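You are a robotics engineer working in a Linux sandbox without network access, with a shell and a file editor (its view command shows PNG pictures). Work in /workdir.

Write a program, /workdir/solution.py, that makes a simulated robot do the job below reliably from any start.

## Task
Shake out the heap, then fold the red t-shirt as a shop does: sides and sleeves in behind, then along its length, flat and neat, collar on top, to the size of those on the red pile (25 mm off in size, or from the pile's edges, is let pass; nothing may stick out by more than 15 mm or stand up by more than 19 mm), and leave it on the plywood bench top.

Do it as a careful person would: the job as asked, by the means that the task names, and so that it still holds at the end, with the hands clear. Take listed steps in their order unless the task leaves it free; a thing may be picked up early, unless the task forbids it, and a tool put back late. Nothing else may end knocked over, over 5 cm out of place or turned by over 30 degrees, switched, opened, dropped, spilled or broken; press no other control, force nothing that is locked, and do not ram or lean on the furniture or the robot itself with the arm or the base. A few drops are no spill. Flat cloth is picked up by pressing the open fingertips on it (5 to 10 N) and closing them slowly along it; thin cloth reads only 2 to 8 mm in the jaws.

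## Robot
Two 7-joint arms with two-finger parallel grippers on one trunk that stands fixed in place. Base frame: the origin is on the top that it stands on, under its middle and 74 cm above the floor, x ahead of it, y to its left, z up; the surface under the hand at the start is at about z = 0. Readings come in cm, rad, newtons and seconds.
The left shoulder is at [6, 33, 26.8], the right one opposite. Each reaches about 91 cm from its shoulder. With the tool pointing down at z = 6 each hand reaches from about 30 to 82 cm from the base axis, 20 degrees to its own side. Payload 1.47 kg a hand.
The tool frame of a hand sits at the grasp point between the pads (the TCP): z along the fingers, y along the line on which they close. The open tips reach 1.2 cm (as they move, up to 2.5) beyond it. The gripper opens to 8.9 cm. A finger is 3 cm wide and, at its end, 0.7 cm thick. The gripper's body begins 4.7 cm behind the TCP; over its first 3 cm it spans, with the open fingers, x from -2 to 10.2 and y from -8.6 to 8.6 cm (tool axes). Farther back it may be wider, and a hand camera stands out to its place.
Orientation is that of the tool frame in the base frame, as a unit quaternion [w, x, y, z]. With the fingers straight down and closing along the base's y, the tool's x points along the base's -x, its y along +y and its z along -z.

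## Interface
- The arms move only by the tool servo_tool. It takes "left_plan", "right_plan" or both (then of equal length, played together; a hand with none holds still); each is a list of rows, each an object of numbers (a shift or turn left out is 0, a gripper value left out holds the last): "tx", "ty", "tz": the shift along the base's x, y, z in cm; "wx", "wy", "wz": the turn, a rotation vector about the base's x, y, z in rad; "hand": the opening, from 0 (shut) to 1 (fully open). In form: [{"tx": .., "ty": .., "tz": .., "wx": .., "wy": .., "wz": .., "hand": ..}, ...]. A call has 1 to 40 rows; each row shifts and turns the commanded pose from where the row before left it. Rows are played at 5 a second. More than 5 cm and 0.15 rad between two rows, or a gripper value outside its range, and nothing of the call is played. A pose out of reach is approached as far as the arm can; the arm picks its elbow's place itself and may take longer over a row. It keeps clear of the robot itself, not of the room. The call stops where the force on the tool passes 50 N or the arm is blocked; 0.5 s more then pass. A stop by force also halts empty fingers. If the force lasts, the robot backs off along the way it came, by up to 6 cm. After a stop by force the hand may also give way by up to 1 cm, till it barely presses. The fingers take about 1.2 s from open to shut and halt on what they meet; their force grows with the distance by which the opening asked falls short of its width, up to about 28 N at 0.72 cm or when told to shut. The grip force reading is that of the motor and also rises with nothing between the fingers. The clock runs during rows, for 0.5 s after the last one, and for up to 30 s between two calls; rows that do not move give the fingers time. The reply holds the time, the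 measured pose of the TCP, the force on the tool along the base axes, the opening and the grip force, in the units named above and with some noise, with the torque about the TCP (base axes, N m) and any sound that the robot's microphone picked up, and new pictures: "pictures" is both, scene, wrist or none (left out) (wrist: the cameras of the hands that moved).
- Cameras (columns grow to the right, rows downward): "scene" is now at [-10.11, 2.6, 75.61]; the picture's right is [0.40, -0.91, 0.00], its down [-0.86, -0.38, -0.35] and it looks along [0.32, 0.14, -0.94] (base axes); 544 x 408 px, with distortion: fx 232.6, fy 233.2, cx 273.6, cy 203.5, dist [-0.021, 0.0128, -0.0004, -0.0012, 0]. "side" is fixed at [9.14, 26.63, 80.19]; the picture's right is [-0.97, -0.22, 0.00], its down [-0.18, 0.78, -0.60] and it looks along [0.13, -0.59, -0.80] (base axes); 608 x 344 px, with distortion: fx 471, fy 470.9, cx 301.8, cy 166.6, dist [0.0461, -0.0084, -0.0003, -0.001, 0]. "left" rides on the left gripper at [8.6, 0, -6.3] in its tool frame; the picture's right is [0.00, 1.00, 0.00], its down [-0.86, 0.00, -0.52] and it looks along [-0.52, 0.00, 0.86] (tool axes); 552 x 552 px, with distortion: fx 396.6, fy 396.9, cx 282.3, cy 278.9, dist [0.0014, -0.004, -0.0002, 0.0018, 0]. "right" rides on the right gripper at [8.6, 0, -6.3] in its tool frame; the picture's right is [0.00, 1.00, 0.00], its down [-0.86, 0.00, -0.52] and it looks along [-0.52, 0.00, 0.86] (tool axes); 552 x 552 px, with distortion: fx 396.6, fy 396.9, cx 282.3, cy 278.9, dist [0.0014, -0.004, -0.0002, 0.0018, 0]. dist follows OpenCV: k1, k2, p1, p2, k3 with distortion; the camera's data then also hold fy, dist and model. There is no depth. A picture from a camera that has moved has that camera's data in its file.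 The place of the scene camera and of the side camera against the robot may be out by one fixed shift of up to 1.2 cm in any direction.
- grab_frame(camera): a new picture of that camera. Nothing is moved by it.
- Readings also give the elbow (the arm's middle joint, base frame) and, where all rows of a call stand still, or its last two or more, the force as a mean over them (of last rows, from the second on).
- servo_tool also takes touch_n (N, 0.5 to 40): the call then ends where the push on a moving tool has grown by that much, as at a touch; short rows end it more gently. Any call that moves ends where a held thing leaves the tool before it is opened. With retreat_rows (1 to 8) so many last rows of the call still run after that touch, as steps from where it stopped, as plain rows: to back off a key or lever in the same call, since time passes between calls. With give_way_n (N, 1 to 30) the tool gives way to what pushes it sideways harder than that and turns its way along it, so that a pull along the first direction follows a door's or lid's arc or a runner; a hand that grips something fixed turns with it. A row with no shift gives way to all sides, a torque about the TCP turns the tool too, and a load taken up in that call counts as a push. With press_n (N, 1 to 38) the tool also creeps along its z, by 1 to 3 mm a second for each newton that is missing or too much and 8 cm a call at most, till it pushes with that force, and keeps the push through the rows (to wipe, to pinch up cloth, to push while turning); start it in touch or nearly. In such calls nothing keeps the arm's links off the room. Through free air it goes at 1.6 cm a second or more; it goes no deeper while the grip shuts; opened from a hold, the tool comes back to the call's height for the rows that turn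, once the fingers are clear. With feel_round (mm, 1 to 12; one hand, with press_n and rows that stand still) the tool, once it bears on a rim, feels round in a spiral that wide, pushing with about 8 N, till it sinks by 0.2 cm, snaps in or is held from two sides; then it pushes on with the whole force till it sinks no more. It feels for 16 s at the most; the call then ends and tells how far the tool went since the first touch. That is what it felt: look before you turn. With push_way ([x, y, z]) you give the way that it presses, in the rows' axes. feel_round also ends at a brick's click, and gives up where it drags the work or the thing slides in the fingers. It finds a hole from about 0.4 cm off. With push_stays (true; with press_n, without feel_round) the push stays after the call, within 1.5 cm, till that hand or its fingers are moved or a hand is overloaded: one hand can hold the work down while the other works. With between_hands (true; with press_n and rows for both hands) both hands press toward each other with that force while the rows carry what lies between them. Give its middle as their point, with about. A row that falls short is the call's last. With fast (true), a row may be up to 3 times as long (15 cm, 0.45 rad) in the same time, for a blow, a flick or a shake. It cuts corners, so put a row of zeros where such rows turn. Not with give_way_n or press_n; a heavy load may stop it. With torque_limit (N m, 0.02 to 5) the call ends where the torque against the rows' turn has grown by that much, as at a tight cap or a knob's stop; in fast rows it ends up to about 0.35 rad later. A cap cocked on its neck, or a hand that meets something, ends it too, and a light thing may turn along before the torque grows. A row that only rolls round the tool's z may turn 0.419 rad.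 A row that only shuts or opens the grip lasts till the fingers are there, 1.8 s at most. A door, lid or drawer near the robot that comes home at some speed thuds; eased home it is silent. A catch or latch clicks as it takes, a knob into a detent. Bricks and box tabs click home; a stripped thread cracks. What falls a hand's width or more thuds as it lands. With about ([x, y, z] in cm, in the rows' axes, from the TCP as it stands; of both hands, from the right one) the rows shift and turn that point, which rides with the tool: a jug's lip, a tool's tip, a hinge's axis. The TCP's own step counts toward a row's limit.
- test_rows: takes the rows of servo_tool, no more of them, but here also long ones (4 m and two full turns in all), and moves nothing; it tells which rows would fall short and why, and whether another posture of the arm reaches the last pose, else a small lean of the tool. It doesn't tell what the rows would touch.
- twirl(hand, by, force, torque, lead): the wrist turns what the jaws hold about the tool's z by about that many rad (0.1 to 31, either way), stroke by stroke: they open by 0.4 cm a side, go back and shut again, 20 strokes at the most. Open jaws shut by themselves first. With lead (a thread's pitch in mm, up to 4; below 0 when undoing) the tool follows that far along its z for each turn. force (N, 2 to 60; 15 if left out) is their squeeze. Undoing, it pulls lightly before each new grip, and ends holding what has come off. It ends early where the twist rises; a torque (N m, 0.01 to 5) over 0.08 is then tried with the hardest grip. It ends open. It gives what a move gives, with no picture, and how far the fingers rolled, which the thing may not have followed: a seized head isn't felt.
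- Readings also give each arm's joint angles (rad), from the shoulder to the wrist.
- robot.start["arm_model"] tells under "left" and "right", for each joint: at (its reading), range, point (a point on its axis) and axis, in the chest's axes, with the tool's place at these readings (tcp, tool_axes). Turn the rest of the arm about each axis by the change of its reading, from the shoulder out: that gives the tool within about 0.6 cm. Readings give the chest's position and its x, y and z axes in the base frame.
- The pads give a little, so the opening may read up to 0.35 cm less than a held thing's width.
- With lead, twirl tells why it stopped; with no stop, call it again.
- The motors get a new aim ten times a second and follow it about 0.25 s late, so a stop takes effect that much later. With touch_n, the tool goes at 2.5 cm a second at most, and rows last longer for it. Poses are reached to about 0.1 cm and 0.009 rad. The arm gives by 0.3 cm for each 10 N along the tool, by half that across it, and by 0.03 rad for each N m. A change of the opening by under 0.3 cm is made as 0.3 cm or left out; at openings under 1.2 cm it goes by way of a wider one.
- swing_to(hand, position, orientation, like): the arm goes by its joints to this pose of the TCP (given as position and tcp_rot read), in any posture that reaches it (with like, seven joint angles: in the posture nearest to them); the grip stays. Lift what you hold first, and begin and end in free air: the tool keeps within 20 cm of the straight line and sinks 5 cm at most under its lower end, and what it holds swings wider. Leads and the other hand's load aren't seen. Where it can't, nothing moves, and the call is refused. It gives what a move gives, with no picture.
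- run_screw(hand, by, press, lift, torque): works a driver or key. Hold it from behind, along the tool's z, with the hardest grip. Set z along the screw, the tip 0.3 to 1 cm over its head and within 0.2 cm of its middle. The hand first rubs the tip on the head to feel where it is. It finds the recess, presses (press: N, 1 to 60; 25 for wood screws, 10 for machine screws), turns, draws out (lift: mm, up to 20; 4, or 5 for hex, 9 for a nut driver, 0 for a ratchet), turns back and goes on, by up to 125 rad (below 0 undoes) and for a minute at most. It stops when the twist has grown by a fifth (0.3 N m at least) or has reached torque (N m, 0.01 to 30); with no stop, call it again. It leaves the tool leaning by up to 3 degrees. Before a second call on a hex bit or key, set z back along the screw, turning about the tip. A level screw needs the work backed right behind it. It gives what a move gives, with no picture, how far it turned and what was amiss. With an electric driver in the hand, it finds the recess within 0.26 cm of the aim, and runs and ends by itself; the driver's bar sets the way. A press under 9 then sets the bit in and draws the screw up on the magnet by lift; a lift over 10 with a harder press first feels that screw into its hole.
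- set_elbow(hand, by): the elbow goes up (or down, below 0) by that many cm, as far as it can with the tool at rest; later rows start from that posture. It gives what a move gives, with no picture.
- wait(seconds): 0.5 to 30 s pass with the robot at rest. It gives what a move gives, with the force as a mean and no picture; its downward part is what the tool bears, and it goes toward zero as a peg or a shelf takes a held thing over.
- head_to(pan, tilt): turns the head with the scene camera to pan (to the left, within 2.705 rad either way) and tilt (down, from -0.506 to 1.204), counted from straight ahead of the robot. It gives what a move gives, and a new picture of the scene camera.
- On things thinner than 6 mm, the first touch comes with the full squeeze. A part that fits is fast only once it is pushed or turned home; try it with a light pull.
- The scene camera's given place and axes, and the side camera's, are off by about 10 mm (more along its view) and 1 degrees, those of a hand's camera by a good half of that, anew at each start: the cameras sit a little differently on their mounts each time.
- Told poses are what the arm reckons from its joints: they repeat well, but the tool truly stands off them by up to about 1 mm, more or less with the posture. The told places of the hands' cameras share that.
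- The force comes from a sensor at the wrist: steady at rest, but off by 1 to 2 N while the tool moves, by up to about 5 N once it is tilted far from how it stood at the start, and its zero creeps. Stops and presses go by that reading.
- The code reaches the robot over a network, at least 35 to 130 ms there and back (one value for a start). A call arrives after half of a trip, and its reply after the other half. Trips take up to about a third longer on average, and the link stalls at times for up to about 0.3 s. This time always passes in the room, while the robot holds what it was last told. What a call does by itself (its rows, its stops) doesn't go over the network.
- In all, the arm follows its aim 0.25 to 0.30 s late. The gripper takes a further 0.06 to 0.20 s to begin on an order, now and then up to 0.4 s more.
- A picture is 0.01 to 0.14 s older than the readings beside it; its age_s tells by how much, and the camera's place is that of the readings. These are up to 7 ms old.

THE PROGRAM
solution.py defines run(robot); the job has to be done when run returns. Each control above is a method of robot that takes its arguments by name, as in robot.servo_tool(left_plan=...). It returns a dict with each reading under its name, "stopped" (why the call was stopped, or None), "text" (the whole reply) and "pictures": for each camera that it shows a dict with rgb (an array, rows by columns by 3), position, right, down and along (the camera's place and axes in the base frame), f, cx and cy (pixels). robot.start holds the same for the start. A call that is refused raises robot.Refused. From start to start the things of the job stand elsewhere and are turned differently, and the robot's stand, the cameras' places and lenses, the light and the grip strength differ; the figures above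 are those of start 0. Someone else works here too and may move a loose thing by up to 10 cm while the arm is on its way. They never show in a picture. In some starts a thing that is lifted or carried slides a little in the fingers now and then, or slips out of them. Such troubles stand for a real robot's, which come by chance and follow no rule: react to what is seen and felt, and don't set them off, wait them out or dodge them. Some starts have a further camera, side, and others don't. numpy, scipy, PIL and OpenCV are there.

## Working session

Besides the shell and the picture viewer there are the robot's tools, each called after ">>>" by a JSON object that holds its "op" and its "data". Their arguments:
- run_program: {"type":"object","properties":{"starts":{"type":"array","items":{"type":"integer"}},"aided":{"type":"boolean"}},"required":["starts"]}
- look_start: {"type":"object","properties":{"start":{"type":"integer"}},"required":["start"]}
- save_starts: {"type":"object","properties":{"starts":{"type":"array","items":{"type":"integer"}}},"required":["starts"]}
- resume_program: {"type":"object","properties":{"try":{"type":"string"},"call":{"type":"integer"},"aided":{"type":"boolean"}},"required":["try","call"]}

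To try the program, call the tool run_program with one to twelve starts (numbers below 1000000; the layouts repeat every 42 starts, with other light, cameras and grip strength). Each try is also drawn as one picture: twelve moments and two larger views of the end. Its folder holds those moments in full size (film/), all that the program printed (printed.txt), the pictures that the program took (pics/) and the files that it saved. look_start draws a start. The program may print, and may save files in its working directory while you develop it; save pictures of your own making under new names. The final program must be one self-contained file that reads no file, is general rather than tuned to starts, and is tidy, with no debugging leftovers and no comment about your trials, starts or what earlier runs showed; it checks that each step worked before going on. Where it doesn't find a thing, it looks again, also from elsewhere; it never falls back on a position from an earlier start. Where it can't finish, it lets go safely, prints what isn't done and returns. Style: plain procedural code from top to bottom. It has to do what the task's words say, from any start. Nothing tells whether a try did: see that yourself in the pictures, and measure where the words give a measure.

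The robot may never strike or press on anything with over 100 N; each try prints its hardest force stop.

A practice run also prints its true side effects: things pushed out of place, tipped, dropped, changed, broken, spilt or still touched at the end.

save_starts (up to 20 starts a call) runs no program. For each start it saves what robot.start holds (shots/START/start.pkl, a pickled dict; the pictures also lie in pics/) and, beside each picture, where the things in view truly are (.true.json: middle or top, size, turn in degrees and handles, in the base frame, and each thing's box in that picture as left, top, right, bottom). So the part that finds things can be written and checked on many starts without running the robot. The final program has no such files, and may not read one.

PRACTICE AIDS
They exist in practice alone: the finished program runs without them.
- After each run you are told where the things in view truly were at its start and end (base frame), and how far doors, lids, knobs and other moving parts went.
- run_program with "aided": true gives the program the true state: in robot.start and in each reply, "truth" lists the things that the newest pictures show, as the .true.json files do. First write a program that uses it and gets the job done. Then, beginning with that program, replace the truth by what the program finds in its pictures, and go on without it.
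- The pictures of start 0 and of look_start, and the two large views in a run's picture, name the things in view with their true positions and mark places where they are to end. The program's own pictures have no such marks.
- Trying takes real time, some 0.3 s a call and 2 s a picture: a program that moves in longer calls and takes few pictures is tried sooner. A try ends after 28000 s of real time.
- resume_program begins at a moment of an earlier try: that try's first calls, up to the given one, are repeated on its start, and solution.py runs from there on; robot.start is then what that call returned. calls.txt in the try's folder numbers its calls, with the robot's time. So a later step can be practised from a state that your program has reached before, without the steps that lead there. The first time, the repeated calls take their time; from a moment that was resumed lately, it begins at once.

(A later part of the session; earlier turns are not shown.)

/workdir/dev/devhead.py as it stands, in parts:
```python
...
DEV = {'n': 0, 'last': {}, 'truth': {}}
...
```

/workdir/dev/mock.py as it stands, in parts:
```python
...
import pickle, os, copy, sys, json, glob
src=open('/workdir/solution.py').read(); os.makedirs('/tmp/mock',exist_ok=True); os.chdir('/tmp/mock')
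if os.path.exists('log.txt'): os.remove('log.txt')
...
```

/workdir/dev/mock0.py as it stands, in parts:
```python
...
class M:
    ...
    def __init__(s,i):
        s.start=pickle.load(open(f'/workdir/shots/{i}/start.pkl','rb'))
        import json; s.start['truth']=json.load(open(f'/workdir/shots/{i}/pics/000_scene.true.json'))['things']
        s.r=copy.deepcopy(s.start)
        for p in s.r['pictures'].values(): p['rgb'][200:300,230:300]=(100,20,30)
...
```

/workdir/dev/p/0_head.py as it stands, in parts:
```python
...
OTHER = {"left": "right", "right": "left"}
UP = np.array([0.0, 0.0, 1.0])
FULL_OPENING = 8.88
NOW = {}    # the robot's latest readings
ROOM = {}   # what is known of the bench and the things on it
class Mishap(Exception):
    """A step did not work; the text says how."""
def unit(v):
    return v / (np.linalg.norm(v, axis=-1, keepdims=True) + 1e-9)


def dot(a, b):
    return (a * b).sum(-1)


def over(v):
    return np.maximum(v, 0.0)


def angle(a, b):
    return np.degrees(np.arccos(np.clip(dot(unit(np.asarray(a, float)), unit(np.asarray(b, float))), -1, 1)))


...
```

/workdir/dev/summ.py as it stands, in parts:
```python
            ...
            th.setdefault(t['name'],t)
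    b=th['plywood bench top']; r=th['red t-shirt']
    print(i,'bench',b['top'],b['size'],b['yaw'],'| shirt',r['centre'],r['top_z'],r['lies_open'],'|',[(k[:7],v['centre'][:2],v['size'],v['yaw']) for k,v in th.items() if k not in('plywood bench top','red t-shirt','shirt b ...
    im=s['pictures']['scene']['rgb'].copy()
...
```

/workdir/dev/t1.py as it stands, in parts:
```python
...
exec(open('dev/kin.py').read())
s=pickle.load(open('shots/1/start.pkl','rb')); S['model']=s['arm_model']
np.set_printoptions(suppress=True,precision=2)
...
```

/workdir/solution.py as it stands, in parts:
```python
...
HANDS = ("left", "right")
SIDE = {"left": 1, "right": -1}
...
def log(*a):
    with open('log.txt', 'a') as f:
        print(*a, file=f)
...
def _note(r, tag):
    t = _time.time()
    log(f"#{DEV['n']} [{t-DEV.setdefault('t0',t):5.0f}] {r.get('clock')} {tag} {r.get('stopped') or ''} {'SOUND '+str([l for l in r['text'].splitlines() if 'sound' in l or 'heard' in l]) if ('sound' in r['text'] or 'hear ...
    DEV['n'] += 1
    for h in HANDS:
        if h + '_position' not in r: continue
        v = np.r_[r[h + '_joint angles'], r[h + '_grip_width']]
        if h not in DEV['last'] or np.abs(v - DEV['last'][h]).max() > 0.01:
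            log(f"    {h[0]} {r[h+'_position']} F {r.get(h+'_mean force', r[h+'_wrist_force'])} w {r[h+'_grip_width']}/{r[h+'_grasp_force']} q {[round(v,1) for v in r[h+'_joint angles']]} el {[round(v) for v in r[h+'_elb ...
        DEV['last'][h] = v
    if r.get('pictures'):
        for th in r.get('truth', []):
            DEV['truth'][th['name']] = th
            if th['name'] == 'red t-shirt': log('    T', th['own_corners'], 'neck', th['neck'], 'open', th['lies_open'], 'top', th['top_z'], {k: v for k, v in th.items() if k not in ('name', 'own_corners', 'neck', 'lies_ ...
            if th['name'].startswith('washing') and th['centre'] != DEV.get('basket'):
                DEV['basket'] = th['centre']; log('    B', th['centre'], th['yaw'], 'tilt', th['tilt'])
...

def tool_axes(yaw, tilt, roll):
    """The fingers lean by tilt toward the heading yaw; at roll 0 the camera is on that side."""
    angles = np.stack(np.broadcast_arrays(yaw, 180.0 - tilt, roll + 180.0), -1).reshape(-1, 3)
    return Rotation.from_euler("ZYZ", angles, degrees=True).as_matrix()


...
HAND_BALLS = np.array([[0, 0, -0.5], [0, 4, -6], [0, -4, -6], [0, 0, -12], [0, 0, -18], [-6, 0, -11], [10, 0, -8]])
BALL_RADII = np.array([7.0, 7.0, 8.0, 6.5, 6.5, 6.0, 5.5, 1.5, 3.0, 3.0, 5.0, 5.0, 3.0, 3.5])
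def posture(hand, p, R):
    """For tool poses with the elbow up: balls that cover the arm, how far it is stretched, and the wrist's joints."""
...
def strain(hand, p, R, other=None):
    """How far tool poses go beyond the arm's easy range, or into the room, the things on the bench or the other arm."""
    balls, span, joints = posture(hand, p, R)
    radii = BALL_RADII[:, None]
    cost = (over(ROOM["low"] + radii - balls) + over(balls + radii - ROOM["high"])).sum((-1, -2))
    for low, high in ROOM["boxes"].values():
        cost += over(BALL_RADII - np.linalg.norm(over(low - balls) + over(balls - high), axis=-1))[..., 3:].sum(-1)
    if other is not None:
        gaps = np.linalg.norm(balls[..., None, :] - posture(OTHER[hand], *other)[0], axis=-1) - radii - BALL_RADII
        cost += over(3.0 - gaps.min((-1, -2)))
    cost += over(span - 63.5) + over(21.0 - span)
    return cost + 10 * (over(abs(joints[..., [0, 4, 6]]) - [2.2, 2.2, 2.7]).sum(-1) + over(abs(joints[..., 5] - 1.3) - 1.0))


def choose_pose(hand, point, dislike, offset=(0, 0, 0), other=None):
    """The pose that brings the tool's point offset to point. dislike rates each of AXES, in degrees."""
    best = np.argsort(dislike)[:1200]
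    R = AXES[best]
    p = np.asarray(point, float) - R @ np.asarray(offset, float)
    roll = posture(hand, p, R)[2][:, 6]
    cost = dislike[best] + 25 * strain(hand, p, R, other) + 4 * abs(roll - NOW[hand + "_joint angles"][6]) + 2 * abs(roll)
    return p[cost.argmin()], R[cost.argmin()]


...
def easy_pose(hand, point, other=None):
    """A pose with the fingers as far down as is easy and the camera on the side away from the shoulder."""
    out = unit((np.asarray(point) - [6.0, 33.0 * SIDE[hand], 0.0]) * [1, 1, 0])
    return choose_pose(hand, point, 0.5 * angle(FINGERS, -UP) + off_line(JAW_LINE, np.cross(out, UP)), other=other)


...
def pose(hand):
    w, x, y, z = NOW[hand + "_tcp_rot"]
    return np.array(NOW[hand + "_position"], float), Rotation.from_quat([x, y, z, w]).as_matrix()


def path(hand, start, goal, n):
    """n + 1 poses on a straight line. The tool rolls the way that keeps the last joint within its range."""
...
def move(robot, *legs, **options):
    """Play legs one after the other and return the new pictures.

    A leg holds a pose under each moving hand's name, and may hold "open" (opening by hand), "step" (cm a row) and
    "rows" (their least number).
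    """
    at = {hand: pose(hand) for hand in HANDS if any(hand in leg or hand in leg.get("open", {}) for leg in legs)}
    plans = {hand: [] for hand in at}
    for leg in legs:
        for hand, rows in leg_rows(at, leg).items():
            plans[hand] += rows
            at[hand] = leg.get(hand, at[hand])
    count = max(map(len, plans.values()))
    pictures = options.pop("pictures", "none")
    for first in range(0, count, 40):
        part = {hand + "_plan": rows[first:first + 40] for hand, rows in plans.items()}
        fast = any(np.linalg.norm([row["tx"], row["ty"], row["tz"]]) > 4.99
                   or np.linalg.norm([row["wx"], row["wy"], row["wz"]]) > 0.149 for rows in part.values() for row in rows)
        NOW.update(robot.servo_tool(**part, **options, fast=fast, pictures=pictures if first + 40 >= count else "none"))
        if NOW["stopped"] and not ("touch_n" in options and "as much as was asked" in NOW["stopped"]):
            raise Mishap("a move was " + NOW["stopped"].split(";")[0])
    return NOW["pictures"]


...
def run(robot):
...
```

View /workdir/dev/t.png

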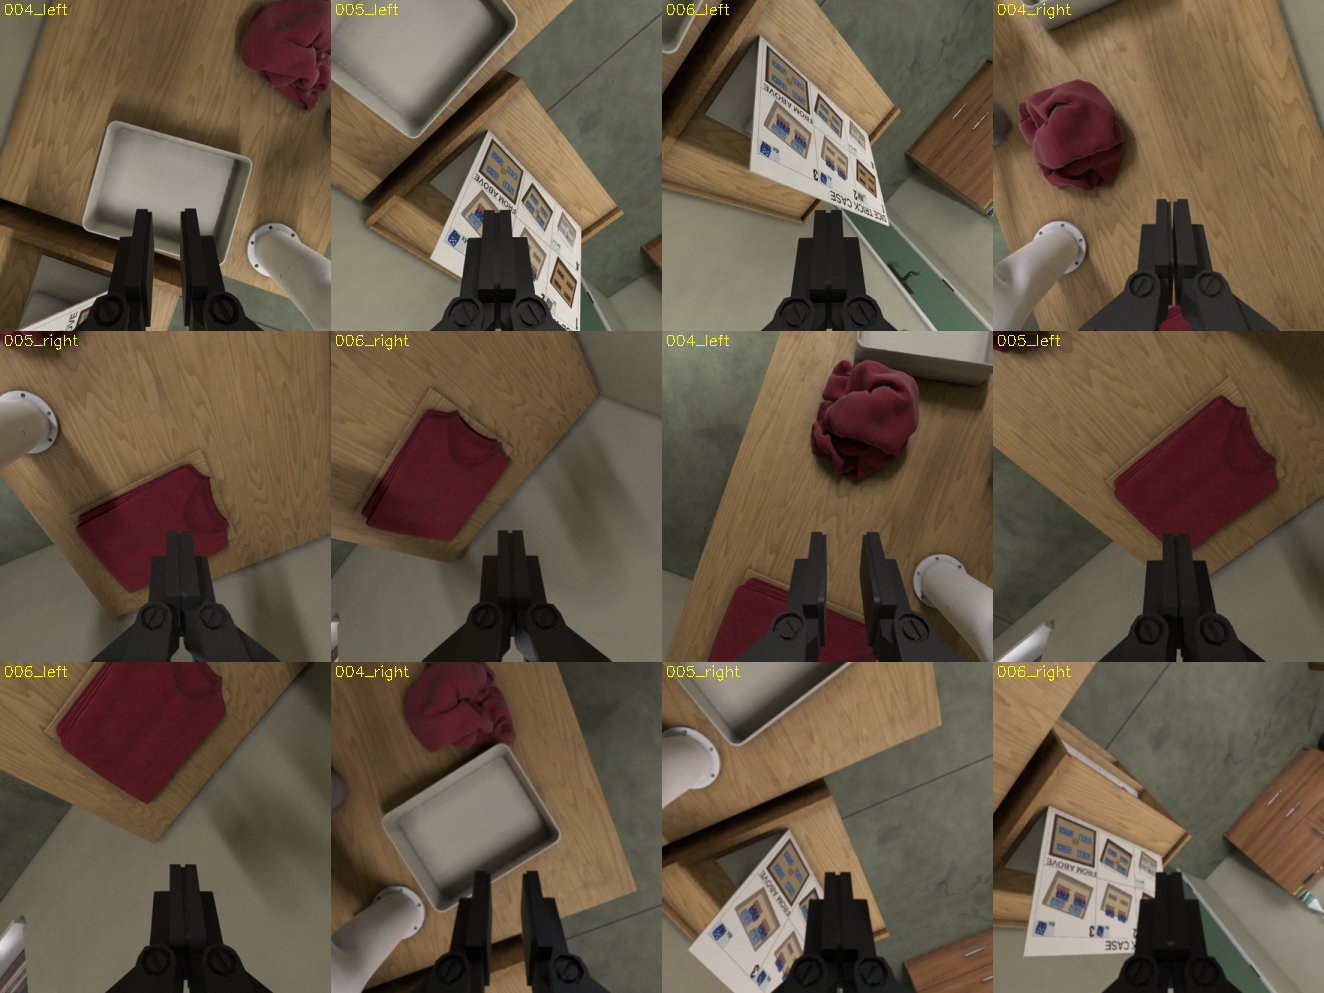

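```bash
cd /workdir; cat > dev/fitnull.py <<'E'
import sys,re,pickle,numpy as np,os,ast,glob,json
sys.argv=['x']; __name__='m'
exec(open('/workdir/dev/mock.py').read().replace("/workdir/solution.py","/workdir/runs/008_start1/solution.py"))
def rodr(axis, a):
    x, y, z = axis
    K = np.array([[0, -z, y], [z, 0, -x], [-y, x, 0]])
    return np.eye(3) + np.sin(a) * K + (1 - np.cos(a)) * K @ K
def fk(m, q):
    R, t = np.eye(3), np.array([0, 0, 26.8]); pts, axes = [], []
    for k in range(7):
        p, a = np.array(m['point'][k]), np.array(m['axis'][k]); a = a / np.linalg.norm(a)
        pts.append(R @ p + t); axes.append(R @ a)
        Q = rodr(a, q[k] - m['at'][k]); t = t + R @ (p - Q @ p); R = R @ Q
    return R @ np.array(m['tcp']) + t, R @ np.array(m['tool_axes']).T, np.array(pts), np.array(axes)
# real joints + poses from the logs: look for the posture cost whose gradient vanishes in the null space
data=[]
for d in glob.glob('/workdir/runs/00[78]_start*'):
    st=int(d.split('start')[1]); model=pickle.load(open(f'/workdir/shots/{st}/start.pkl','rb'))['arm_model']
    tag=''
    for l in open(d+'/log.txt'):
        if l.startswith('#'): tag=l
        m=re.match(r'    ([lr]) (\[.*?\]) F .* q (\[.*?\]) el (\[.*?\])',l)
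        if m and 'swing' not in tag and not tag.startswith('#0') and not tag.startswith('#1 '):
            h='left' if m[1]=='l' else 'right'; q=np.array(ast.literal_eval(m[3])); el=np.array(ast.literal_eval(m[4]))
            p,R,pts,axes=fk(model[h],q)
            J=np.r_[np.cross(axes,p-pts).T,30*axes.T]; n=np.linalg.svd(J)[2][-1]
            n*=np.sign(n[2]); b,sp,qm=posture(h,p,R)
            data.append((h,q,n,el,b[2],qm,tag[:22]))
print(len(data))
Q=np.array([d[1] for d in data]); N=np.array([d[2] for d in data])
E=np.array([d[3]-d[4] for d in data]); print('elbow dev pct',np.percentile(np.linalg.norm(E,axis=1),[50,80,95,100]))
print('x dev',np.percentile(E[:,0],[0,5,50,95,100]))
A=N*Q
print('sv',np.linalg.svd(A)[1].round(2), np.linalg.svd(A[:,[0,2,4,6]])[2][-1].round(2),np.linalg.svd(A[:,[0,2,4,6]])[1].round(2))
A=np.c_[A[:,[0,2,4,6]],N[:,[1,5]]*Q[:,[1,5]],N[:,[0,1,2,4,5,6]]]
w=np.linalg.lstsq(np.delete(A,1,1),-A[:,1],rcond=None)[0]; print(np.array2string(w,precision=2)); print(np.std(A[:,1]),np.std(np.delete(A,1,1)@w+A[:,1]))
seen=set()
for d,e in zip(data,E):
    k=(d[0],tuple(d[3]))
    if np.linalg.norm(e)>6 and k not in seen: seen.add(k); print(d[0][0],d[1],'model',d[5],d[3],d[4].round(),d[6])
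E
python3 dev/fitnull.py | head -50
```

```text
476
elbow dev pct [ 3.2  8.6 12.6 26.8]
x dev [-21.2  -6.    0.1   5.1   7.8]
sv [8.9 5.8 4.5 3.  1.3 0.7 0.2] [ 0.1 -0.2  1.  -0.1] [8.8 5.6 4.5 1.9]
[ 0.08 -1.    0.01 -1.51  0.07 -0.21 -0.41 -0.28  0.1   0.78  0.13]
0.2502616429756454 0.1896879868896471
r [ 0.6 -0.7  0.5  2.9  0.4  0.9 -0.3] model [ 1.1 -0.6  0.   2.9 -0.   0.8  0. ] [ -7 -39  53] [  0. -44.  54.] #4 [   27] 10.4 go 

r [ 0.4 -0.9  0.2  2.8  0.2  1.  -0.2] model [ 0.7 -0.9  0.   2.8 -0.   0.9  0. ] [-13 -40  49] [ -9. -45.  49.] #15 [  624] 42.4 look 
r [ 0.1 -0.4  0.5  2.8  0.3  0.7  0.6] model [ 0.6 -0.4  0.   2.8  0.   0.7  0.8] [ -2 -31  55] [  1. -36.  56.] #18 [  819] 54.5 let g
l [ 0.5  0.5  0.6  2.1 -0.5  0.7  1.6] model [ 1.1  0.4  0.   2.1 -0.   0.6  1.2] [21 22 50] [14. 18. 51.] #23 [ 1052] 68.7 down 
l [ 0.5  0.5  0.6  2.1 -0.5  0.7  1.6] model [ 1.1  0.4  0.   2.1 -0.   0.6  1.2] [21 21 50] [14. 18. 51.] #24 [ 1121] 72.9 pinch
r [ 0.2 -0.6 -0.3  1.6  0.3  1.5 -0.5] model [-0.5 -0.5  0.   1.5  0.6  1.6 -0.8] [ -6 -37  54] [ -3. -28.  55.] #25 [ 1164] 75.3 both 
r [ 0.2 -0.6 -0.4  1.5  0.3  1.5 -0.6] model [-0.6 -0.5  0.   1.5  0.7  1.7 -0.9] [ -5 -37  54] [ -1. -28.  55.] #27 [ 1215] 79.3 stret
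l [ 0.4 -0.8 -0.3  2.1  0.3  1.5 -1.1] model [-0.2 -0.7  0.   2.1  0.6  1.7 -1.4] [-9 40 51] [-9. 29. 52.] #3 [   12] 8.4 4rows s
r [ 0.4 -0.8 -0.3  2.1  0.3  1.5 -1.1] model [-0.2 -0.7  0.   2.1  0.6  1.7 -1.4] [ -9 -40  51] [ -9. -29.  52.] #3 [   12] 8.4 4rows s
l [ 0.7 -0.4 -0.6  1.5 -0.3  2.1 -2.2] model [-0.2 -0.3  0.   1.5 -0.1  2.  -2.5] [ 2 40 55] [ 2. 32. 56.] #4 [   16] 9.8 4rows s
r [ 0.3 -0.8 -0.3  1.9 -0.2  1.9 -1.2] model [-0.4 -0.7  0.   1.9  0.1  1.9 -1.6] [-11 -39  50] [ -8. -26.  52.] #4 [   16] 9.8 4rows s
l [ 0.7 -0.6 -0.5  2.  -0.   1.2 -1.3] model [-0.1 -0.5  0.   2.   0.4  1.3 -1.6] [-2 42 54] [-3. 32. 55.] #6 [   24] 13.2 5rows 
r [ 0.5 -0.5 -0.4  1.9  0.1  1.2 -1.4] model [-0.1 -0.4  0.   1.9  0.4  1.3 -1.6] [ -2 -39  55] [ -2. -32.  56.] #6 [   24] 13.2 5rows 
r [ 0.5 -0.5 -0.4  2.   0.1  1.2 -1.4] model [-0.1 -0.4  0.   2.   0.4  1.3 -1.6] [ -3 -39  54] [ -2. -32.  56.] #9 [   33] 17.7 5rows 
r [ 0.4 -0.8 -0.3  2.1  0.3  1.5 -1.1] model [-0.2 -0.7  0.   2.1  0.6  1.7 -1.4] [ -9 -40  52] [ -9. -29.  52.] #3 [   10] 8.6 4rows s
l [ 0.7 -0.6 -0.5  1.9 -0.   1.2 -1.3] model [-0.1 -0.5  0.   1.9  0.5  1.3 -1.6] [-1 42 54] [-3. 32. 55.] #6 [   20] 13.0 5rows 
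l [ 0.7 -0.5 -0.7  1.8  0.1  1.6 -1.4] model [-0.3 -0.3  0.   1.8  0.4  1.7 -1.7] [ 0 43 54] [ 2. 32. 56.] #9 [   31] 18.9 5rows 
r [ 0.1 -0.9 -0.3  2.3 -0.1  1.4 -0.9] model [-0.5 -0.8  0.   2.3  0.2  1.4 -1.3] [-14 -36  49] [-10. -25.  50.] #9 [   31] 18.9 5rows 
l [ 0.5 -0.6 -0.2  1.6  0.   1.4 -0.3] model [-0.2 -0.6  0.   1.6  0.4  1.5 -0.6] [-5 40 53] [-6. 31. 54.] #27 [ 1237] 79.8 stret
r [ 0.3 -0.5 -0.5  1.4  0.3  1.6 -0.7] model [-0.8 -0.4  0.   1.4  0.8  1.8 -1. ] [ -3 -38  55] [  2. -29.  56.] #27 [ 1237] 79.8 stret
l [ 0.  -0.3 -0.8  1.6 -0.1  1.7 -0.3] model [-1.  -0.2  0.   1.6  0.1  1.7 -0.5] [ 1 37 56] [ 6. 33. 57.] #9 [   31] 19.3 7rows 
r [ 0.5 -0.7 -0.3  2.2 -0.   1.7 -1.6] model [ 0.  -0.7  0.   2.2  0.2  1.7 -1.8] [ -6 -42  52] [ -8. -33.  53.] #9 [   31] 19.3 7rows 
l [-0.  -0.6 -0.5  1.9 -0.3  1.6 -0.1] model [-0.8 -0.5  0.   1.9  0.   1.5 -0.4] [-8 35 53] [-0. 26. 55.] #10 [   35] 21.5 4rows
l [ 0.7 -0.8 -0.6  2.3  0.1  1.4 -1.4] model [-0.2 -0.6  0.   2.3  0.5  1.6 -1.9] [-6 46 51] [-6. 30. 54.] #9 [   34] 19.0 5rows 
r [-0.1 -1.  -0.5  1.9 -0.3  2.  -1.1] model [-1.5 -0.7  0.   1.9  0.2  2.  -2. ] [-16 -34  47] [  5. -19.  53.] #9 [   34] 19.0 5rows 
r [-0.3 -0.6 -0.6  1.7 -0.2  1.8 -0.4] model [-1.4 -0.4  0.   1.7  0.2  1.8 -0.8] [ -8 -31  53] [  5. -26.  56.] #10 [   38] 21.3 4rows
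r [ 0.3  0.4  0.7  2.1 -0.4  0.8  1.3] model [ 1.   0.3  0.   2.1 -0.   0.7  1. ] [ 21 -25  51] [ 14. -22.  53.] #13 [   47] 28.6 6rows
r [ 0.2  0.5  0.7  1.7 -0.4  1.   1.1] model [ 0.8  0.4  0.   1.7 -0.   0.9  0.9] [ 23 -25  50] [ 18. -22.  52.] #15 [   56] 33.8 9rows
r [-1.1 -0.7 -0.2  1.9  0.1  1.8 -1.1] model [-1.5 -0.7  0.   1.9  0.3  1.8 -1.3] [ -1 -21  53] [  5. -19.  53.] #20 [   75] 46.9 3rows
r [ 0.3  0.4  0.7  2.1 -0.4  0.8  1.3] model [ 1.   0.3  0.   2.1 -0.   0.7  1. ] [ 20 -25  52] [ 14. -22.  53.] #23 [   95] 57.6 31row
r [ 0.3 -0.8 -0.3  1.9 -0.2  1.8 -1.2] model [-0.4 -0.7  0.   1.9  0.1  1.8 -1.6] [-11 -39  51] [ -8. -26.  52.] #4 [   14] 10.0 4rows 
l [ 0.7 -0.5 -0.8  1.7  0.1  1.6 -1.5] model [-0.5 -0.3  0.   1.7  0.5  1.7 -1.9] [ 1 42 55] [ 3. 32. 56.] #9 [   30] 19.2 5rows 
l [ 0.8 -0.3 -0.8  2.   0.3  1.4 -1.6] model [-0.1 -0.2  0.   2.   0.5  1.5 -1.8] [ 6 39 56] [ 6. 33. 57.] #9 [   29] 19.2 6rows 
r [-0.  -0.8 -0.6  1.8 -0.3  1.8 -1.2] model [-1.3 -0.5  0.   1.8  0.3  1.8 -1.8] [-12 -35  51] [  3. -23.  55.] #9 [   29] 19.2 6rows 
r [-0.2 -0.4 -0.9  1.5 -0.1  1.8 -0.6] model [-1.5 -0.2  0.   1.5  0.2  1.8 -0.9] [ -2 -36  55] [  6. -33.  57.] #10 [   33] 20.7 4rows
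l [ 0.4 -0.8 -0.3  2.1  0.3  1.5 -1.1] model [-0.2 -0.7  0.   2.1  0.6  1.7 -1.4] [-9 40 52] [-9. 29. 52.] #3 [   14] 8.6 4rows s
l [ 0.5 -1.  -0.6  2.4  0.   1.6 -1.4] model [-0.5 -0.7  0.   2.4  0.4  1.8 -2. ] [-12  47  46] [-8. 25. 52.] #9 [   34] 19.3 5rows 
r [-0.  -0.7 -0.6  1.8 -0.3  1.8 -1.1] model [-1.1 -0.5  0.   1.8  0.1  1.8 -1.6] [ -9 -36  52] [  2. -25.  55.] #9 [   34] 19.3 5rows 
l [ 0.7 -0.7 -0.3  2.2 -0.   1.6 -1.4] model [ 0.2 -0.7  0.   2.2  0.2  1.6 -1.6] [-5 44 52] [-7. 36. 53.] #10 [   37] 20.7 4rows
r [-0.2 -0.3 -0.8  1.6 -0.1  1.7 -0.5] model [-1.2 -0.2  0.   1.6  0.1  1.7 -0.7] [ -1 -35  56] [  6. -33.  57.] #10 [   37] 20.7 4rows
r [ 0.4  0.4  0.8  2.1 -0.4  0.7  1.6] model [1.2 0.3 0.  2.1 0.  0.7 1.3] [ 19 -23  52] [ 11. -21.  53.] #13 [   46] 28.2 6rows
r [ 0.3  0.7  0.6  1.4 -0.4  1.2  1.2] model [ 0.7  0.6  0.   1.4 -0.   1.1  1. ] [ 26 -23  46] [ 22. -19.  48.] #15 [   55] 33.5 11row
r [ 0.4  0.4  0.7  2.1 -0.4  0.8  1.6] model [ 1.1  0.3  0.   2.1 -0.   0.7  1.3] [ 19 -24  52] [ 13. -21.  53.] #23 [   89] 57.8 35rowException ignored on flushing sys.stdout:
BrokenPipeError: [Errno 32] Broken pipe
```

```bash
cd /workdir; cat > dev/mock.py <<'E'
"""joint-level mock: python3 dev/mock.py START [patch.py]  (catches exceptions, reports near hits)"""
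import pickle, os, copy, sys, json, glob
src=open(os.environ.get('SOL','/workdir/solution.py')).read(); os.makedirs('/tmp/mock',exist_ok=True); os.chdir('/tmp/mock')
if os.path.exists('log.txt'): os.remove('log.txt')
exec(src)
PULL=float(os.environ.get('PULL',0.0))
def _rodr(axis, a):
    x, y, z = axis
    K = np.array([[0, -z, y], [z, 0, -x], [-y, x, 0]])
    return np.eye(3) + np.sin(a) * K + (1 - np.cos(a)) * K @ K
def _fk(m, q):
    R, t = np.eye(3), np.array([0, 0, 26.8]); pts, axes = [], []
    for k in range(7):
        p, a = np.array(m['point'][k]), np.array(m['axis'][k]); a = a / np.linalg.norm(a)
        pts.append(R @ p + t); axes.append(R @ a)
        Q = _rodr(a, q[k] - m['at'][k]); t = t + R @ (p - Q @ p); R = R @ Q
    return R @ np.array(m['tcp']) + t, R @ np.array(m['tool_axes']).T, np.array(pts), np.array(axes)
def _ik(m,q,p,R,n=4,pull=0):
    lim=np.array(m['range'])
    for it in range(n):
        pp,RR,pts,axes=_fk(m,q)
        e=np.r_[p-pp,30*Rotation.from_matrix(R@RR.T).as_rotvec()]
        J=np.r_[np.cross(axes,pp-pts).T,30*axes.T]
        dq=J.T@np.linalg.solve(J@J.T+1*np.eye(6),e)
        if pull and it==0:
            nv=np.linalg.svd(J)[2][-1]; dq=dq-pull*nv*(nv@((q-lim.mean(1))/(lim[:,1]-lim[:,0])**2*37))
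        q=np.clip(q+dq*min(1,0.3/(np.abs(dq).max()+1e-9)),lim[:,0]+.02,lim[:,1]-.02)
    pp,RR,pts,axes=_fk(m,q)
    return q,np.linalg.norm(np.r_[p-pp,30*Rotation.from_matrix(R@RR.T).as_rotvec()]),pts
class M:
    class Refused(Exception): pass
    def __init__(s,i):
        s.start=pickle.load(open(f'/workdir/shots/{i}/start.pkl','rb'))
        th={}
        for f in glob.glob(f'/workdir/shots/{i}/pics/*.true.json'):
            for t in json.load(open(f))['things']: th[t['name']]=t
        b=th['plywood bench top']['top']; s.bench=b
        if not any(k.startswith('folded') for k in th):
            th['folded']={'name':'folded','centre':[20,b[1]-40,3.7] if b[0]>25 else [36,b[1]+34,3.7],'yaw':90,'size':[28.6,37.2,2]}
        s.start['truth']=list(th.values()); s.th=th
        s.r=copy.deepcopy(s.start); s.m=s.start['arm_model']; s.B=b[0]<25
    def out(s): return s.r
    def put(s,h,p,R,q=None):
        x,y,z,w=Rotation.from_matrix(R).as_quat()
        s.r[h+'_position']=np.round(p,2).tolist(); s.r[h+'_tcp_rot']=[w,x,y,z]
        q,e,pts=_ik(s.m[h],np.array(s.r[h+'_joint angles'] if q is None else q),np.array(p),R,4,PULL)
        s.r[h+'_joint angles']=q.tolist(); s.r[h+'_elbow']=pts[3].tolist()
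        return e,pts
    def get(s,h):
        w,x,y,z=s.r[h+'_tcp_rot']; return np.array(s.r[h+'_position']),Rotation.from_quat([x,y,z,w]).as_matrix()
    def swing_to(s,hand,position,orientation,like=None):
        w,x,y,z=orientation; s.put(hand,position,Rotation.from_quat([x,y,z,w]).as_matrix(),like); s.r['clock']+=3.5; return s.out()
    def head_to(s,**k): s.r['clock']+=1.3; return s.out()
    def wait(s,**k): return s.out()
    def grab_frame(s,camera): return s.out()
    def servo_tool(s,left_plan=None,right_plan=None,fast=False,**k):
        plans={h:pl for h,pl in (('left',left_plan),('right',right_plan)) if pl}
        n=len(left_plan or right_plan); assert 1<=n<=40
        assert not (fast and 'press_n' in k)
        bad={}
        def warn(key,v,i):
            if v>0 and v>bad.get(key,(0,0))[0]: bad[key]=(round(float(v),1),i)
        for i in range(n):
            balls={}
            for h in HANDS:
                p,R=s.get(h)
                if h in plans:
                    row=plans[h][i]
                    d=np.array([row.get(a,0) for a in('tx','ty','tz')]);w=np.array([row.get(a,0) for a in('wx','wy','wz')])
                    assert np.linalg.norm(d)<=(15 if fast else 5) and np.linalg.norm(w)<=(.45 if fast else .15),(d,w)
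                    s.put(h,p+d/2,Rotation.from_rotvec(w/2).as_matrix()@R)
                    p,R=p+d,Rotation.from_rotvec(w).as_matrix()@R
                    e,pts=s.put(h,p,R); warn(h+' short',e-1,i)
                    if 'hand' in row:
                        assert 0<=row['hand']<=1
                        s.r[h+'_grip_width']=max(row['hand']*8.88,0.4); s.r[h+'_grasp_force']=25 if row['hand']<0.04 else 0
                else: pts=_fk(s.m[h],np.array(s.r[h+'_joint angles']))[2]
                sh,el,wr=np.array([6,33*SIDE[h],26.8]),pts[3],pts[5]
                B=np.r_[[sh+t*(el-sh) for t in (.3,.65,1)],[el+t*(wr-el) for t in (.35,.7,1)],[p-24.65*R[:,2]],p+HAND_BALLS@R.T]
                balls[h]=B; rad=BALL_RADII[-len(B):]
                if s.B: warn(h+' backwall',-10.5-el[0],i); warn(h+' sidewall',(B[:,1]+rad+1).max()-(s.bench[1]+69),i)
                else: warn(h+' farwall',(B[:,0]+rad).max()-(s.bench[0]+39),i); warn(h+' sidewall',(s.bench[1]-69)-(B[:,1]-rad-1).min(),i)
                warn(h+' table',(rad-B[:,2]).max(),i); warn(h+' j7',abs(s.r[h+'_joint angles'][6])-2.9,i)
            warn('arms',-(np.linalg.norm(balls['left'][:,None]-balls['right'],axis=-1)-rad[:,None]-rad).min(),i)
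        s.r['clock']=round(s.r['clock']+0.2*n+0.6,1)
        if bad: log('  !!',bad,'of',n)
        return s.out()
if __name__=='__main__':
    ROBOT=M(int(sys.argv[1]))
    if len(sys.argv)>2: exec(open(sys.argv[2]).read())
    run(ROBOT)
E
grep -A1 "^#" runs/008_start11/log.txt >/dev/null; for P in 0 0.02 0.1; do PULL=$P python3 dev/mock.py 11; echo PULL $P; python3 - <<'E'
import re,ast,numpy as np
def rd(f):
    o={}
    for l in open(f):
        if l.startswith('#'): n=int(l[1:].split()[0])
        m=re.match(r'    ([lr]) (\[.*?\]) F .* q (\[.*?\]) el (\[.*?\])',l)
        if m: o[n,m[1]]=[np.array(ast.literal_eval(m[k])) for k in (2,3,4)]
    return o
a,b=rd('/workdir/runs/008_start11/log.txt'),rd('/tmp/mock/log.txt')
print([(k[0],int(np.linalg.norm(a[k][2]-b[k][2]))) for k in a if k in b and np.linalg.norm(a[k][0]-b[k][0])<2])
E
done
```

```text
PULL 0
[(0, 0), (0, 0), (1, 0), (2, 1), (3, 1), (3, 0), (4, 0), (4, 1), (5, 0), (5, 0), (6, 1), (6, 0), (9, 0), (9, 0), (10, 0), (10, 0), (11, 1), (11, 0), (12, 0), (13, 0), (14, 0), (15, 0), (16, 0), (17, 1), (18, 1), (19, 0), (20, 0), (21, 1), (22, 1), (23, 1), (24, 1), (25, 1), (26, 0)]
PULL 0.02
[(0, 0), (0, 0), (1, 0), (2, 1), (3, 1), (3, 0), (4, 0), (4, 1), (5, 0), (5, 0), (6, 2), (6, 0), (9, 1), (9, 1), (10, 3), (10, 1), (11, 1), (11, 0), (12, 0), (13, 1), (14, 1), (15, 1), (16, 1), (17, 1), (18, 1), (19, 0), (20, 1), (21, 1), (22, 1), (23, 2), (24, 1), (25, 1), (26, 0)]
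PULL 0.1
[(0, 0), (0, 0), (1, 0), (2, 1), (3, 1), (3, 0), (4, 1), (4, 1), (5, 1), (5, 1), (6, 6), (6, 1), (9, 2), (9, 1), (10, 5), (10, 1), (11, 1), (11, 0), (12, 0), (13, 2), (14, 3), (15, 3), (16, 0), (17, 1), (18, 1), (19, 1), (20, 0), (21, 1), (22, 1), (23, 3), (24, 3), (25, 3), (26, 0)]
```

```bash
cd /workdir/dev/p && cat > 1_arms.py <<'E'

# ---------------------------------------------------------------- choosing poses

def tool_axes(yaw, tilt, roll):
    """The fingers lean by tilt toward the heading yaw; at roll 0 the camera is on that side."""
    angles = np.stack(np.broadcast_arrays(yaw, 180.0 - tilt, roll + 180.0), -1).reshape(-1, 3)
    return Rotation.from_euler("ZYZ", angles, degrees=True).as_matrix()


AXES = np.concatenate([tool_axes(np.arange(0, 360, 5), 0, 0),
                       tool_axes(*np.meshgrid(np.arange(0, 360, 10), np.arange(10, 111, 10), np.arange(0, 360, 15)))])
CAMERA_SIDE, JAW_LINE, FINGERS = AXES[:, :, 0], AXES[:, :, 1], AXES[:, :, 2]
HAND_BALLS = np.array([[0, 0, -24.6], [0, 0, -18], [0, 0, -12], [-6, 0, -11], [10, 0, -8], [0, 4, -6], [0, -4, -6], [0, 0, -0.5]])
BALL_RADII = np.array([7.0, 7.5, 9.5, 7.5, 6.5, 6.0, 5.5, 5.0, 5.0, 3.0, 3.5, 3.0, 3.0, 1.5])


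def shoulder_of(hand):
    return np.array([6.0, 33.0 * SIDE[hand], 26.8])


def arm_balls(hand, elbow, wrist, p, R):
    """The middles of balls that cover an arm, from the shoulder to the fingers."""
    upper = [shoulder_of(hand) + t * (elbow - shoulder_of(hand)) for t in (0.3, 0.65, 1)]
    lower = [elbow + t * (wrist - elbow) for t in (0.35, 0.7, 1)]
    return np.concatenate([np.stack(upper + lower, -2), p[..., None, :] + HAND_BALLS @ np.swapaxes(R, -1, -2)], -2)


def into_walls(balls):
    radii = BALL_RADII[:, None]
    return (over(ROOM["low"] + radii - balls) + over(balls + radii - ROOM["high"])).max((-1, -2))


def into_things(balls):
    return sum(over(BALL_RADII - np.linalg.norm(over(low - balls) + over(balls - high), axis=-1))[..., 3:].max(-1)
               for low, high in ROOM["boxes"].values())


def into_each_other(balls, others):
    gaps = np.linalg.norm(balls[..., None, :] - others[..., None, :, :], axis=-1) - BALL_RADII[:, None] - BALL_RADII
    return over(2.0 - gaps.min((-1, -2)))


def posture(hand, p, R):
    """For tool poses, with the elbow up: the arm's balls, the span from shoulder to wrist and the joint angles."""
    upper_arm, forearm = 29.77, 35.12
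    along = R[..., 2]
    reach = p - 24.65 * along - shoulder_of(hand)
    fore, offset = unit(p - shoulder_of(hand)) - 0.5 * UP, 0.0
    for _ in range(8):
        offset = unit(offset + 2.0 * unit(fore - dot(fore, along)[..., None] * along))
        wrist = reach - 7.6 * offset
        span = np.linalg.norm(wrist, axis=-1)
        out = unit(wrist * [1, 1, 0])
        s = np.clip(span, 8.0, upper_arm + forearm - 0.04)
        rise = np.arcsin(wrist[..., 2] / span) + np.arccos((upper_arm ** 2 + s * s - forearm ** 2) / (2 * upper_arm * s))
        pitch = rise - np.arccos((s * s - upper_arm ** 2 - forearm ** 2) / (2 * upper_arm * forearm)) - 0.2225
        fore = np.cos(pitch)[..., None] * out + np.sin(pitch)[..., None] * UP
    elbow = upper_arm * (np.cos(rise)[..., None] * out + np.sin(rise)[..., None] * UP)
    hinge, across = np.cross(along, offset), np.cross(out, UP)
    sense = -SIDE[hand]
    joints = np.stack([sense * np.arctan2(out[..., 1], out[..., 0]), 1.3935 - rise, 0 * rise, rise - pitch + 0.1775,
                       sense * np.arctan2(dot(np.cross(across, hinge), fore), dot(across, hinge)),
                       np.arccos(np.clip(dot(fore, along), -1, 1)),
                       sense * np.arctan2(dot(np.cross(offset, R[..., 0]), along), dot(offset, R[..., 0]))], -1)
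    return arm_balls(hand, shoulder_of(hand) + elbow, shoulder_of(hand) + wrist, p, R), span, joints


def strain(hand, p, R, other=None):
    """How far tool poses go beyond the arm's easy range, or into the room, the things on the bench or the other arm."""
    balls, span, joints = posture(hand, p, R)
    cost = into_walls(balls) + into_things(balls) + over(span - 63.5) + over(21.0 - span)
    if other is not None:
        cost += into_each_other(balls, posture(OTHER[hand], *other)[0])
    cost += 0.3 * over(-3.0 - balls[..., 2, 0]) + 0.2 * over(22.0 - np.linalg.norm((balls[..., 5, :] - shoulder_of(hand))[..., :2], axis=-1))
    return cost + 10 * (over(abs(joints[..., [0, 4, 6]]) - [2.2, 2.0, 2.6]).sum(-1) + over(abs(joints[..., 5] - 1.35) - 1.0))


def choose_pose(hand, point, dislike, offset=(0, 0, 0), other=None):
    """The pose that brings the tool's point offset to point. dislike rates each of AXES, in degrees."""
    best = np.argsort(dislike)[:900]
    R = AXES[best]
    p = np.asarray(point, float) - R @ np.asarray(offset, float)
    roll = posture(hand, p, R)[2][:, 6]
    cost = dislike[best] + 25 * strain(hand, p, R, other) + 4 * abs(roll - NOW[hand + "_joint angles"][6]) + 3 * abs(roll)
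    return p[cost.argmin()], R[cost.argmin()]


def off_line(directions, line):
    return 90 - abs(90 - angle(directions, line))


def easy_pose(hand, point, other=None):
    """A pose with the fingers as far down as is easy and the camera on the side away from the shoulder."""
    out = unit((np.asarray(point) - shoulder_of(hand)) * [1, 1, 0])
    return choose_pose(hand, point, 0.5 * angle(FINGERS, -UP) + off_line(JAW_LINE, np.cross(out, UP)), other=other)


def rest_pose(hand):
    return easy_pose(hand, (43.0, 31.0 * SIDE[hand], 34.0))


# ---------------------------------------------------------------- moving

DETOURS = np.array([[0, 0, 0], [6, 0, 0], [13, 0, 0], [-7, 0, 0], [0, 0, 10], [4, 10, 0], [4, -10, 0]], float)


def pose(hand):
    w, x, y, z = NOW[hand + "_tcp_rot"]
    return np.array(NOW[hand + "_position"], float), Rotation.from_quat([x, y, z, w]).as_matrix()


def shifted(hand, by):
    p, R = pose(hand)
    return p + by, R


def holds(hand):
    return 0.1 < NOW[hand + "_grip_width"] < 2.5 and NOW[hand + "_grasp_force"] > 8


def turn_about(axis, angles):
    K = np.cross(np.eye(3), axis)
    return np.eye(3) + np.sin(angles)[..., None, None] * K + (1 - np.cos(angles))[..., None, None] * (K @ K)


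def chain(hand, joints):
    """For rows of joint angles: the tool's pose, and a point on each joint's axis and that axis."""
    model = ROOM["arms"][hand]
    R, t = np.eye(3), np.zeros((len(joints), 3)) + NOW["chest position"]
    points, axes = [], []
    for point, axis, change in zip(np.array(model["point"]), unit(np.array(model["axis"])), (joints - model["at"]).T):
        points.append(t + R @ point)
        R = R @ turn_about(axis, change)
        axes.append(R @ axis)
        t = points[-1] - R @ point
    return t + R @ np.array(model["tcp"]), R @ np.transpose(model["tool_axes"]), np.stack(points, 1), np.stack(axes, 1)


def rehearse(hand, joints, p, R):
    """Follow paths as the arm's servo does. Gives, along each, the joint angles, the balls and the shortfall."""
    joints = np.tile(joints, (len(p), 1))
    low, high = np.transpose(ROOM["arms"][hand]["range"])
    trace = []
    for k in range(p.shape[1]):
        for _ in range(2):
            tcp, axes_now, points, axes = chain(hand, joints)
            error = np.c_[p[:, k] - tcp, 15 * np.cross(axes_now, R[:, k], axis=1).sum(-1)]
            J = np.concatenate([np.cross(axes, tcp[:, None] - points), 30 * axes], -1)
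            step = J @ np.linalg.solve(J.swapaxes(1, 2) @ J + np.eye(6), error[..., None])
            joints = np.clip(joints + np.clip(step[..., 0], -0.4, 0.4), low + 0.1, high - 0.03)
        trace.append((joints, arm_balls(hand, points[:, 3], points[:, 5], p[:, k], R[:, k]), np.linalg.norm(error, axis=1)))
    return [np.stack(item, 1) for item in zip(*trace)]


def route(start, goal, detour, long_way, n):
    """n + 1 poses from start to goal, bent aside by detour, the tool rolling the short or the long way round."""
    t = np.linspace(0, 1, n + 1)
    p = start[0] + np.outer(t, goal[0] - start[0]) + np.outer(4 * t * (1 - t), detour)
    fingers = start[1][:, 2], goal[1][:, 2]
    leaning = turn_about(unit(np.cross(*fingers)), t * np.radians(angle(*fingers))) @ start[1]
    rest = leaning[-1].T @ goal[1]
    roll = np.arctan2(rest[1, 0], rest[0, 0])
    return p, leaning @ turn_about(UP, t * (roll - long_way * np.copysign(2 * np.pi, roll)))


def row_count(way, step):
    p, R = way
    turn = np.sqrt(((R[1:] - R[:-1]) ** 2).sum((1, 2)) / 2).max() * (len(p) - 1)
    return int(np.ceil(max(np.linalg.norm(np.diff(p, axis=0), axis=1).max() * (len(p) - 1) / step, turn / 0.33, 0.01) - 1e-6))


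def plan_leg(at, joints, leg):
    """The rows of one leg for both hands. at and joints, the state before it, are brought up to date."""
    goal = {hand: leg.get(hand, at[hand]) for hand in HANDS}
    ways, traces, costs = {}, {}, {}
    for hand in HANDS:
        free = hand in leg and "step" not in leg
        rolls = (0, 1) if dot(at[hand][1][:, 0], goal[hand][1][:, 0]) < 0.5 else (0,)
        ways[hand] = [(detour, long_way) for detour in DETOURS[:None if free else 1] for long_way in rolls]
    n = 1 + max(row_count(route(at[hand], goal[hand], *ways[hand][-1], 12), 7.0) for hand in HANDS)
    for hand in HANDS:
        p, R = map(np.array, zip(*[route(at[hand], goal[hand], *way, n) for way in ways[hand]]))
        traces[hand] = _, balls, short = rehearse(hand, joints[hand], p[:, 1:], R[:, 1:])
        trouble = 3 * into_walls(balls) + into_things(balls) + over(short - 1.0) + 0.3 * over(-6.0 - balls[..., 2, 0])
        costs[hand] = trouble.sum(1) + [0.06 * np.linalg.norm(detour) + long_way for detour, long_way in ways[hand]]
    clash = into_each_other(traces["left"][1][:, None], traces["right"][1][None]).sum(-1)
    total = costs["left"][:, None] + costs["right"] + clash
    best = dict(zip(HANDS, np.unravel_index(total.argmin(), total.shape)))
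    n = max([leg.get("rows", 1)] + [row_count(route(at[hand], goal[hand], *ways[hand][best[hand]], 12), leg.get("step", 9.0)) for hand in HANDS])
    rows = {}
    for hand in HANDS:
        depth = into_walls(traces[hand][1][best[hand]])
        log_plan(hand, depth, traces[hand][2][best[hand]], into_things(traces[hand][1][best[hand]]), clash[best['left'], best['right']], ways[hand][best[hand]])  # DEV
        if depth.max() > max(2.0, depth[0] + 0.3):
            raise Mishap(f"the {hand} arm has no room")
        p, R = route(at[hand], goal[hand], *ways[hand][best[hand]], n)
        steps = np.c_[np.diff(p, axis=0), Rotation.from_matrix(R[1:] @ R[:-1].swapaxes(1, 2)).as_rotvec()]
        rows[hand] = [dict(zip(("tx", "ty", "tz", "wx", "wy", "wz"), step)) for step in steps.tolist()]
        if hand in leg.get("open", {}):
            rows[hand][0]["hand"] = float(leg["open"][hand] / FULL_OPENING)
        at[hand], joints[hand] = goal[hand], traces[hand][0][best[hand], -1]
    return rows


def move(robot, *legs, pictures="none", **options):
    """Play legs one after the other and return the new pictures.

    A leg holds a pose under each moving hand's name. It may hold "open" (the opening, by hand), "rows" (their least
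    number) and "step" (cm a row; such a leg is kept straight).
    """
    at = {hand: pose(hand) for hand in HANDS}
    joints = {hand: np.array(NOW[hand + "_joint angles"]) for hand in HANDS}
    plans = {hand: [] for hand in HANDS if any(hand in leg or hand in leg.get("open", {}) for leg in legs)}
    for leg in legs:
        rows = plan_leg(at, joints, leg)
        for hand in plans:
            plans[hand] += rows[hand]
    count = max(map(len, plans.values()))
    for first in range(0, count, 40):
        part = {hand + "_plan": rows[first:first + 40] for hand, rows in plans.items()}
        fast = any(np.linalg.norm([row["tx"], row["ty"], row["tz"]]) > 4.99
                   or np.linalg.norm([row["wx"], row["wy"], row["wz"]]) > 0.149 for rows in part.values() for row in rows)
        NOW.update(robot.servo_tool(**part, **options, fast=fast, pictures=pictures if first + 40 >= count else "none"))
        if NOW["stopped"] and not ("touch_n" in options and "as much as was asked" in NOW["stopped"]):
            raise Mishap("a move " + NOW["stopped"].split(";")[0])
    return {name: dict(picture, name=name, readings=dict(NOW, pictures=None)) for name, picture in NOW["pictures"].items()}


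def unwind(robot, hands=HANDS):
    """Swing arms to their places of rest, into the posture with the elbow up and the wrist unwound."""
    for hand in sorted(hands, key=lambda hand: SIDE[hand] * pose(hand)[0][1]):
        p, R = rest_pose(hand)
        x, y, z, w = Rotation.from_matrix(R).as_quat().tolist()
        NOW.update(robot.swing_to(hand=hand, position=p.tolist(), orientation=[w, x, y, z], like=posture(hand, p, R)[2].tolist()))

E
cat >> ../devhead.py <<'E'
def log_plan(hand, depth, short, things, clash, way):
    if depth.max() > 0.5 or short.max() > 2.5 or things.max() > 1 or clash > 2 or way[0].any() or way[1]:
        log(f"  plan {hand} walls {depth.max():.1f} short {short.max():.1f} things {things.max():.1f} clash {clash:.1f} detour {way[0]} long {way[1]}")
E
cd /workdir; python3 - <<'E'
import cv2,numpy as np,glob
# colour statistics: wood / basket / wall
ims=[]
for s in (0,1,15,17,21,28,6,11,19,23,25,39):
    im=cv2.imread(f'runs/008_start{s}/pics/004_{"left" if s in (0,1,15,17,21,28) else "right"}.png').astype(np.float32)[...,::-1]
    im=cv2.GaussianBlur(im,(0,0),1.5)+4
    w=np.log(im[...,0]/im[...,2])
    v=cv2.applyColorMap(np.clip((w+0.2)/1.5*255,0,255).astype(np.uint8),cv2.COLORMAP_JET)
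    ims.append(cv2.resize(np.hstack([im[...,::-1].clip(0,255).astype(np.uint8),v]),None,fx=.42,fy=.42))
cv2.imwrite('dev/t.png',np.vstack([np.hstack(ims[i:i+3]) for i in range(0,12,3)]))
E
```

```text
(no output)
```

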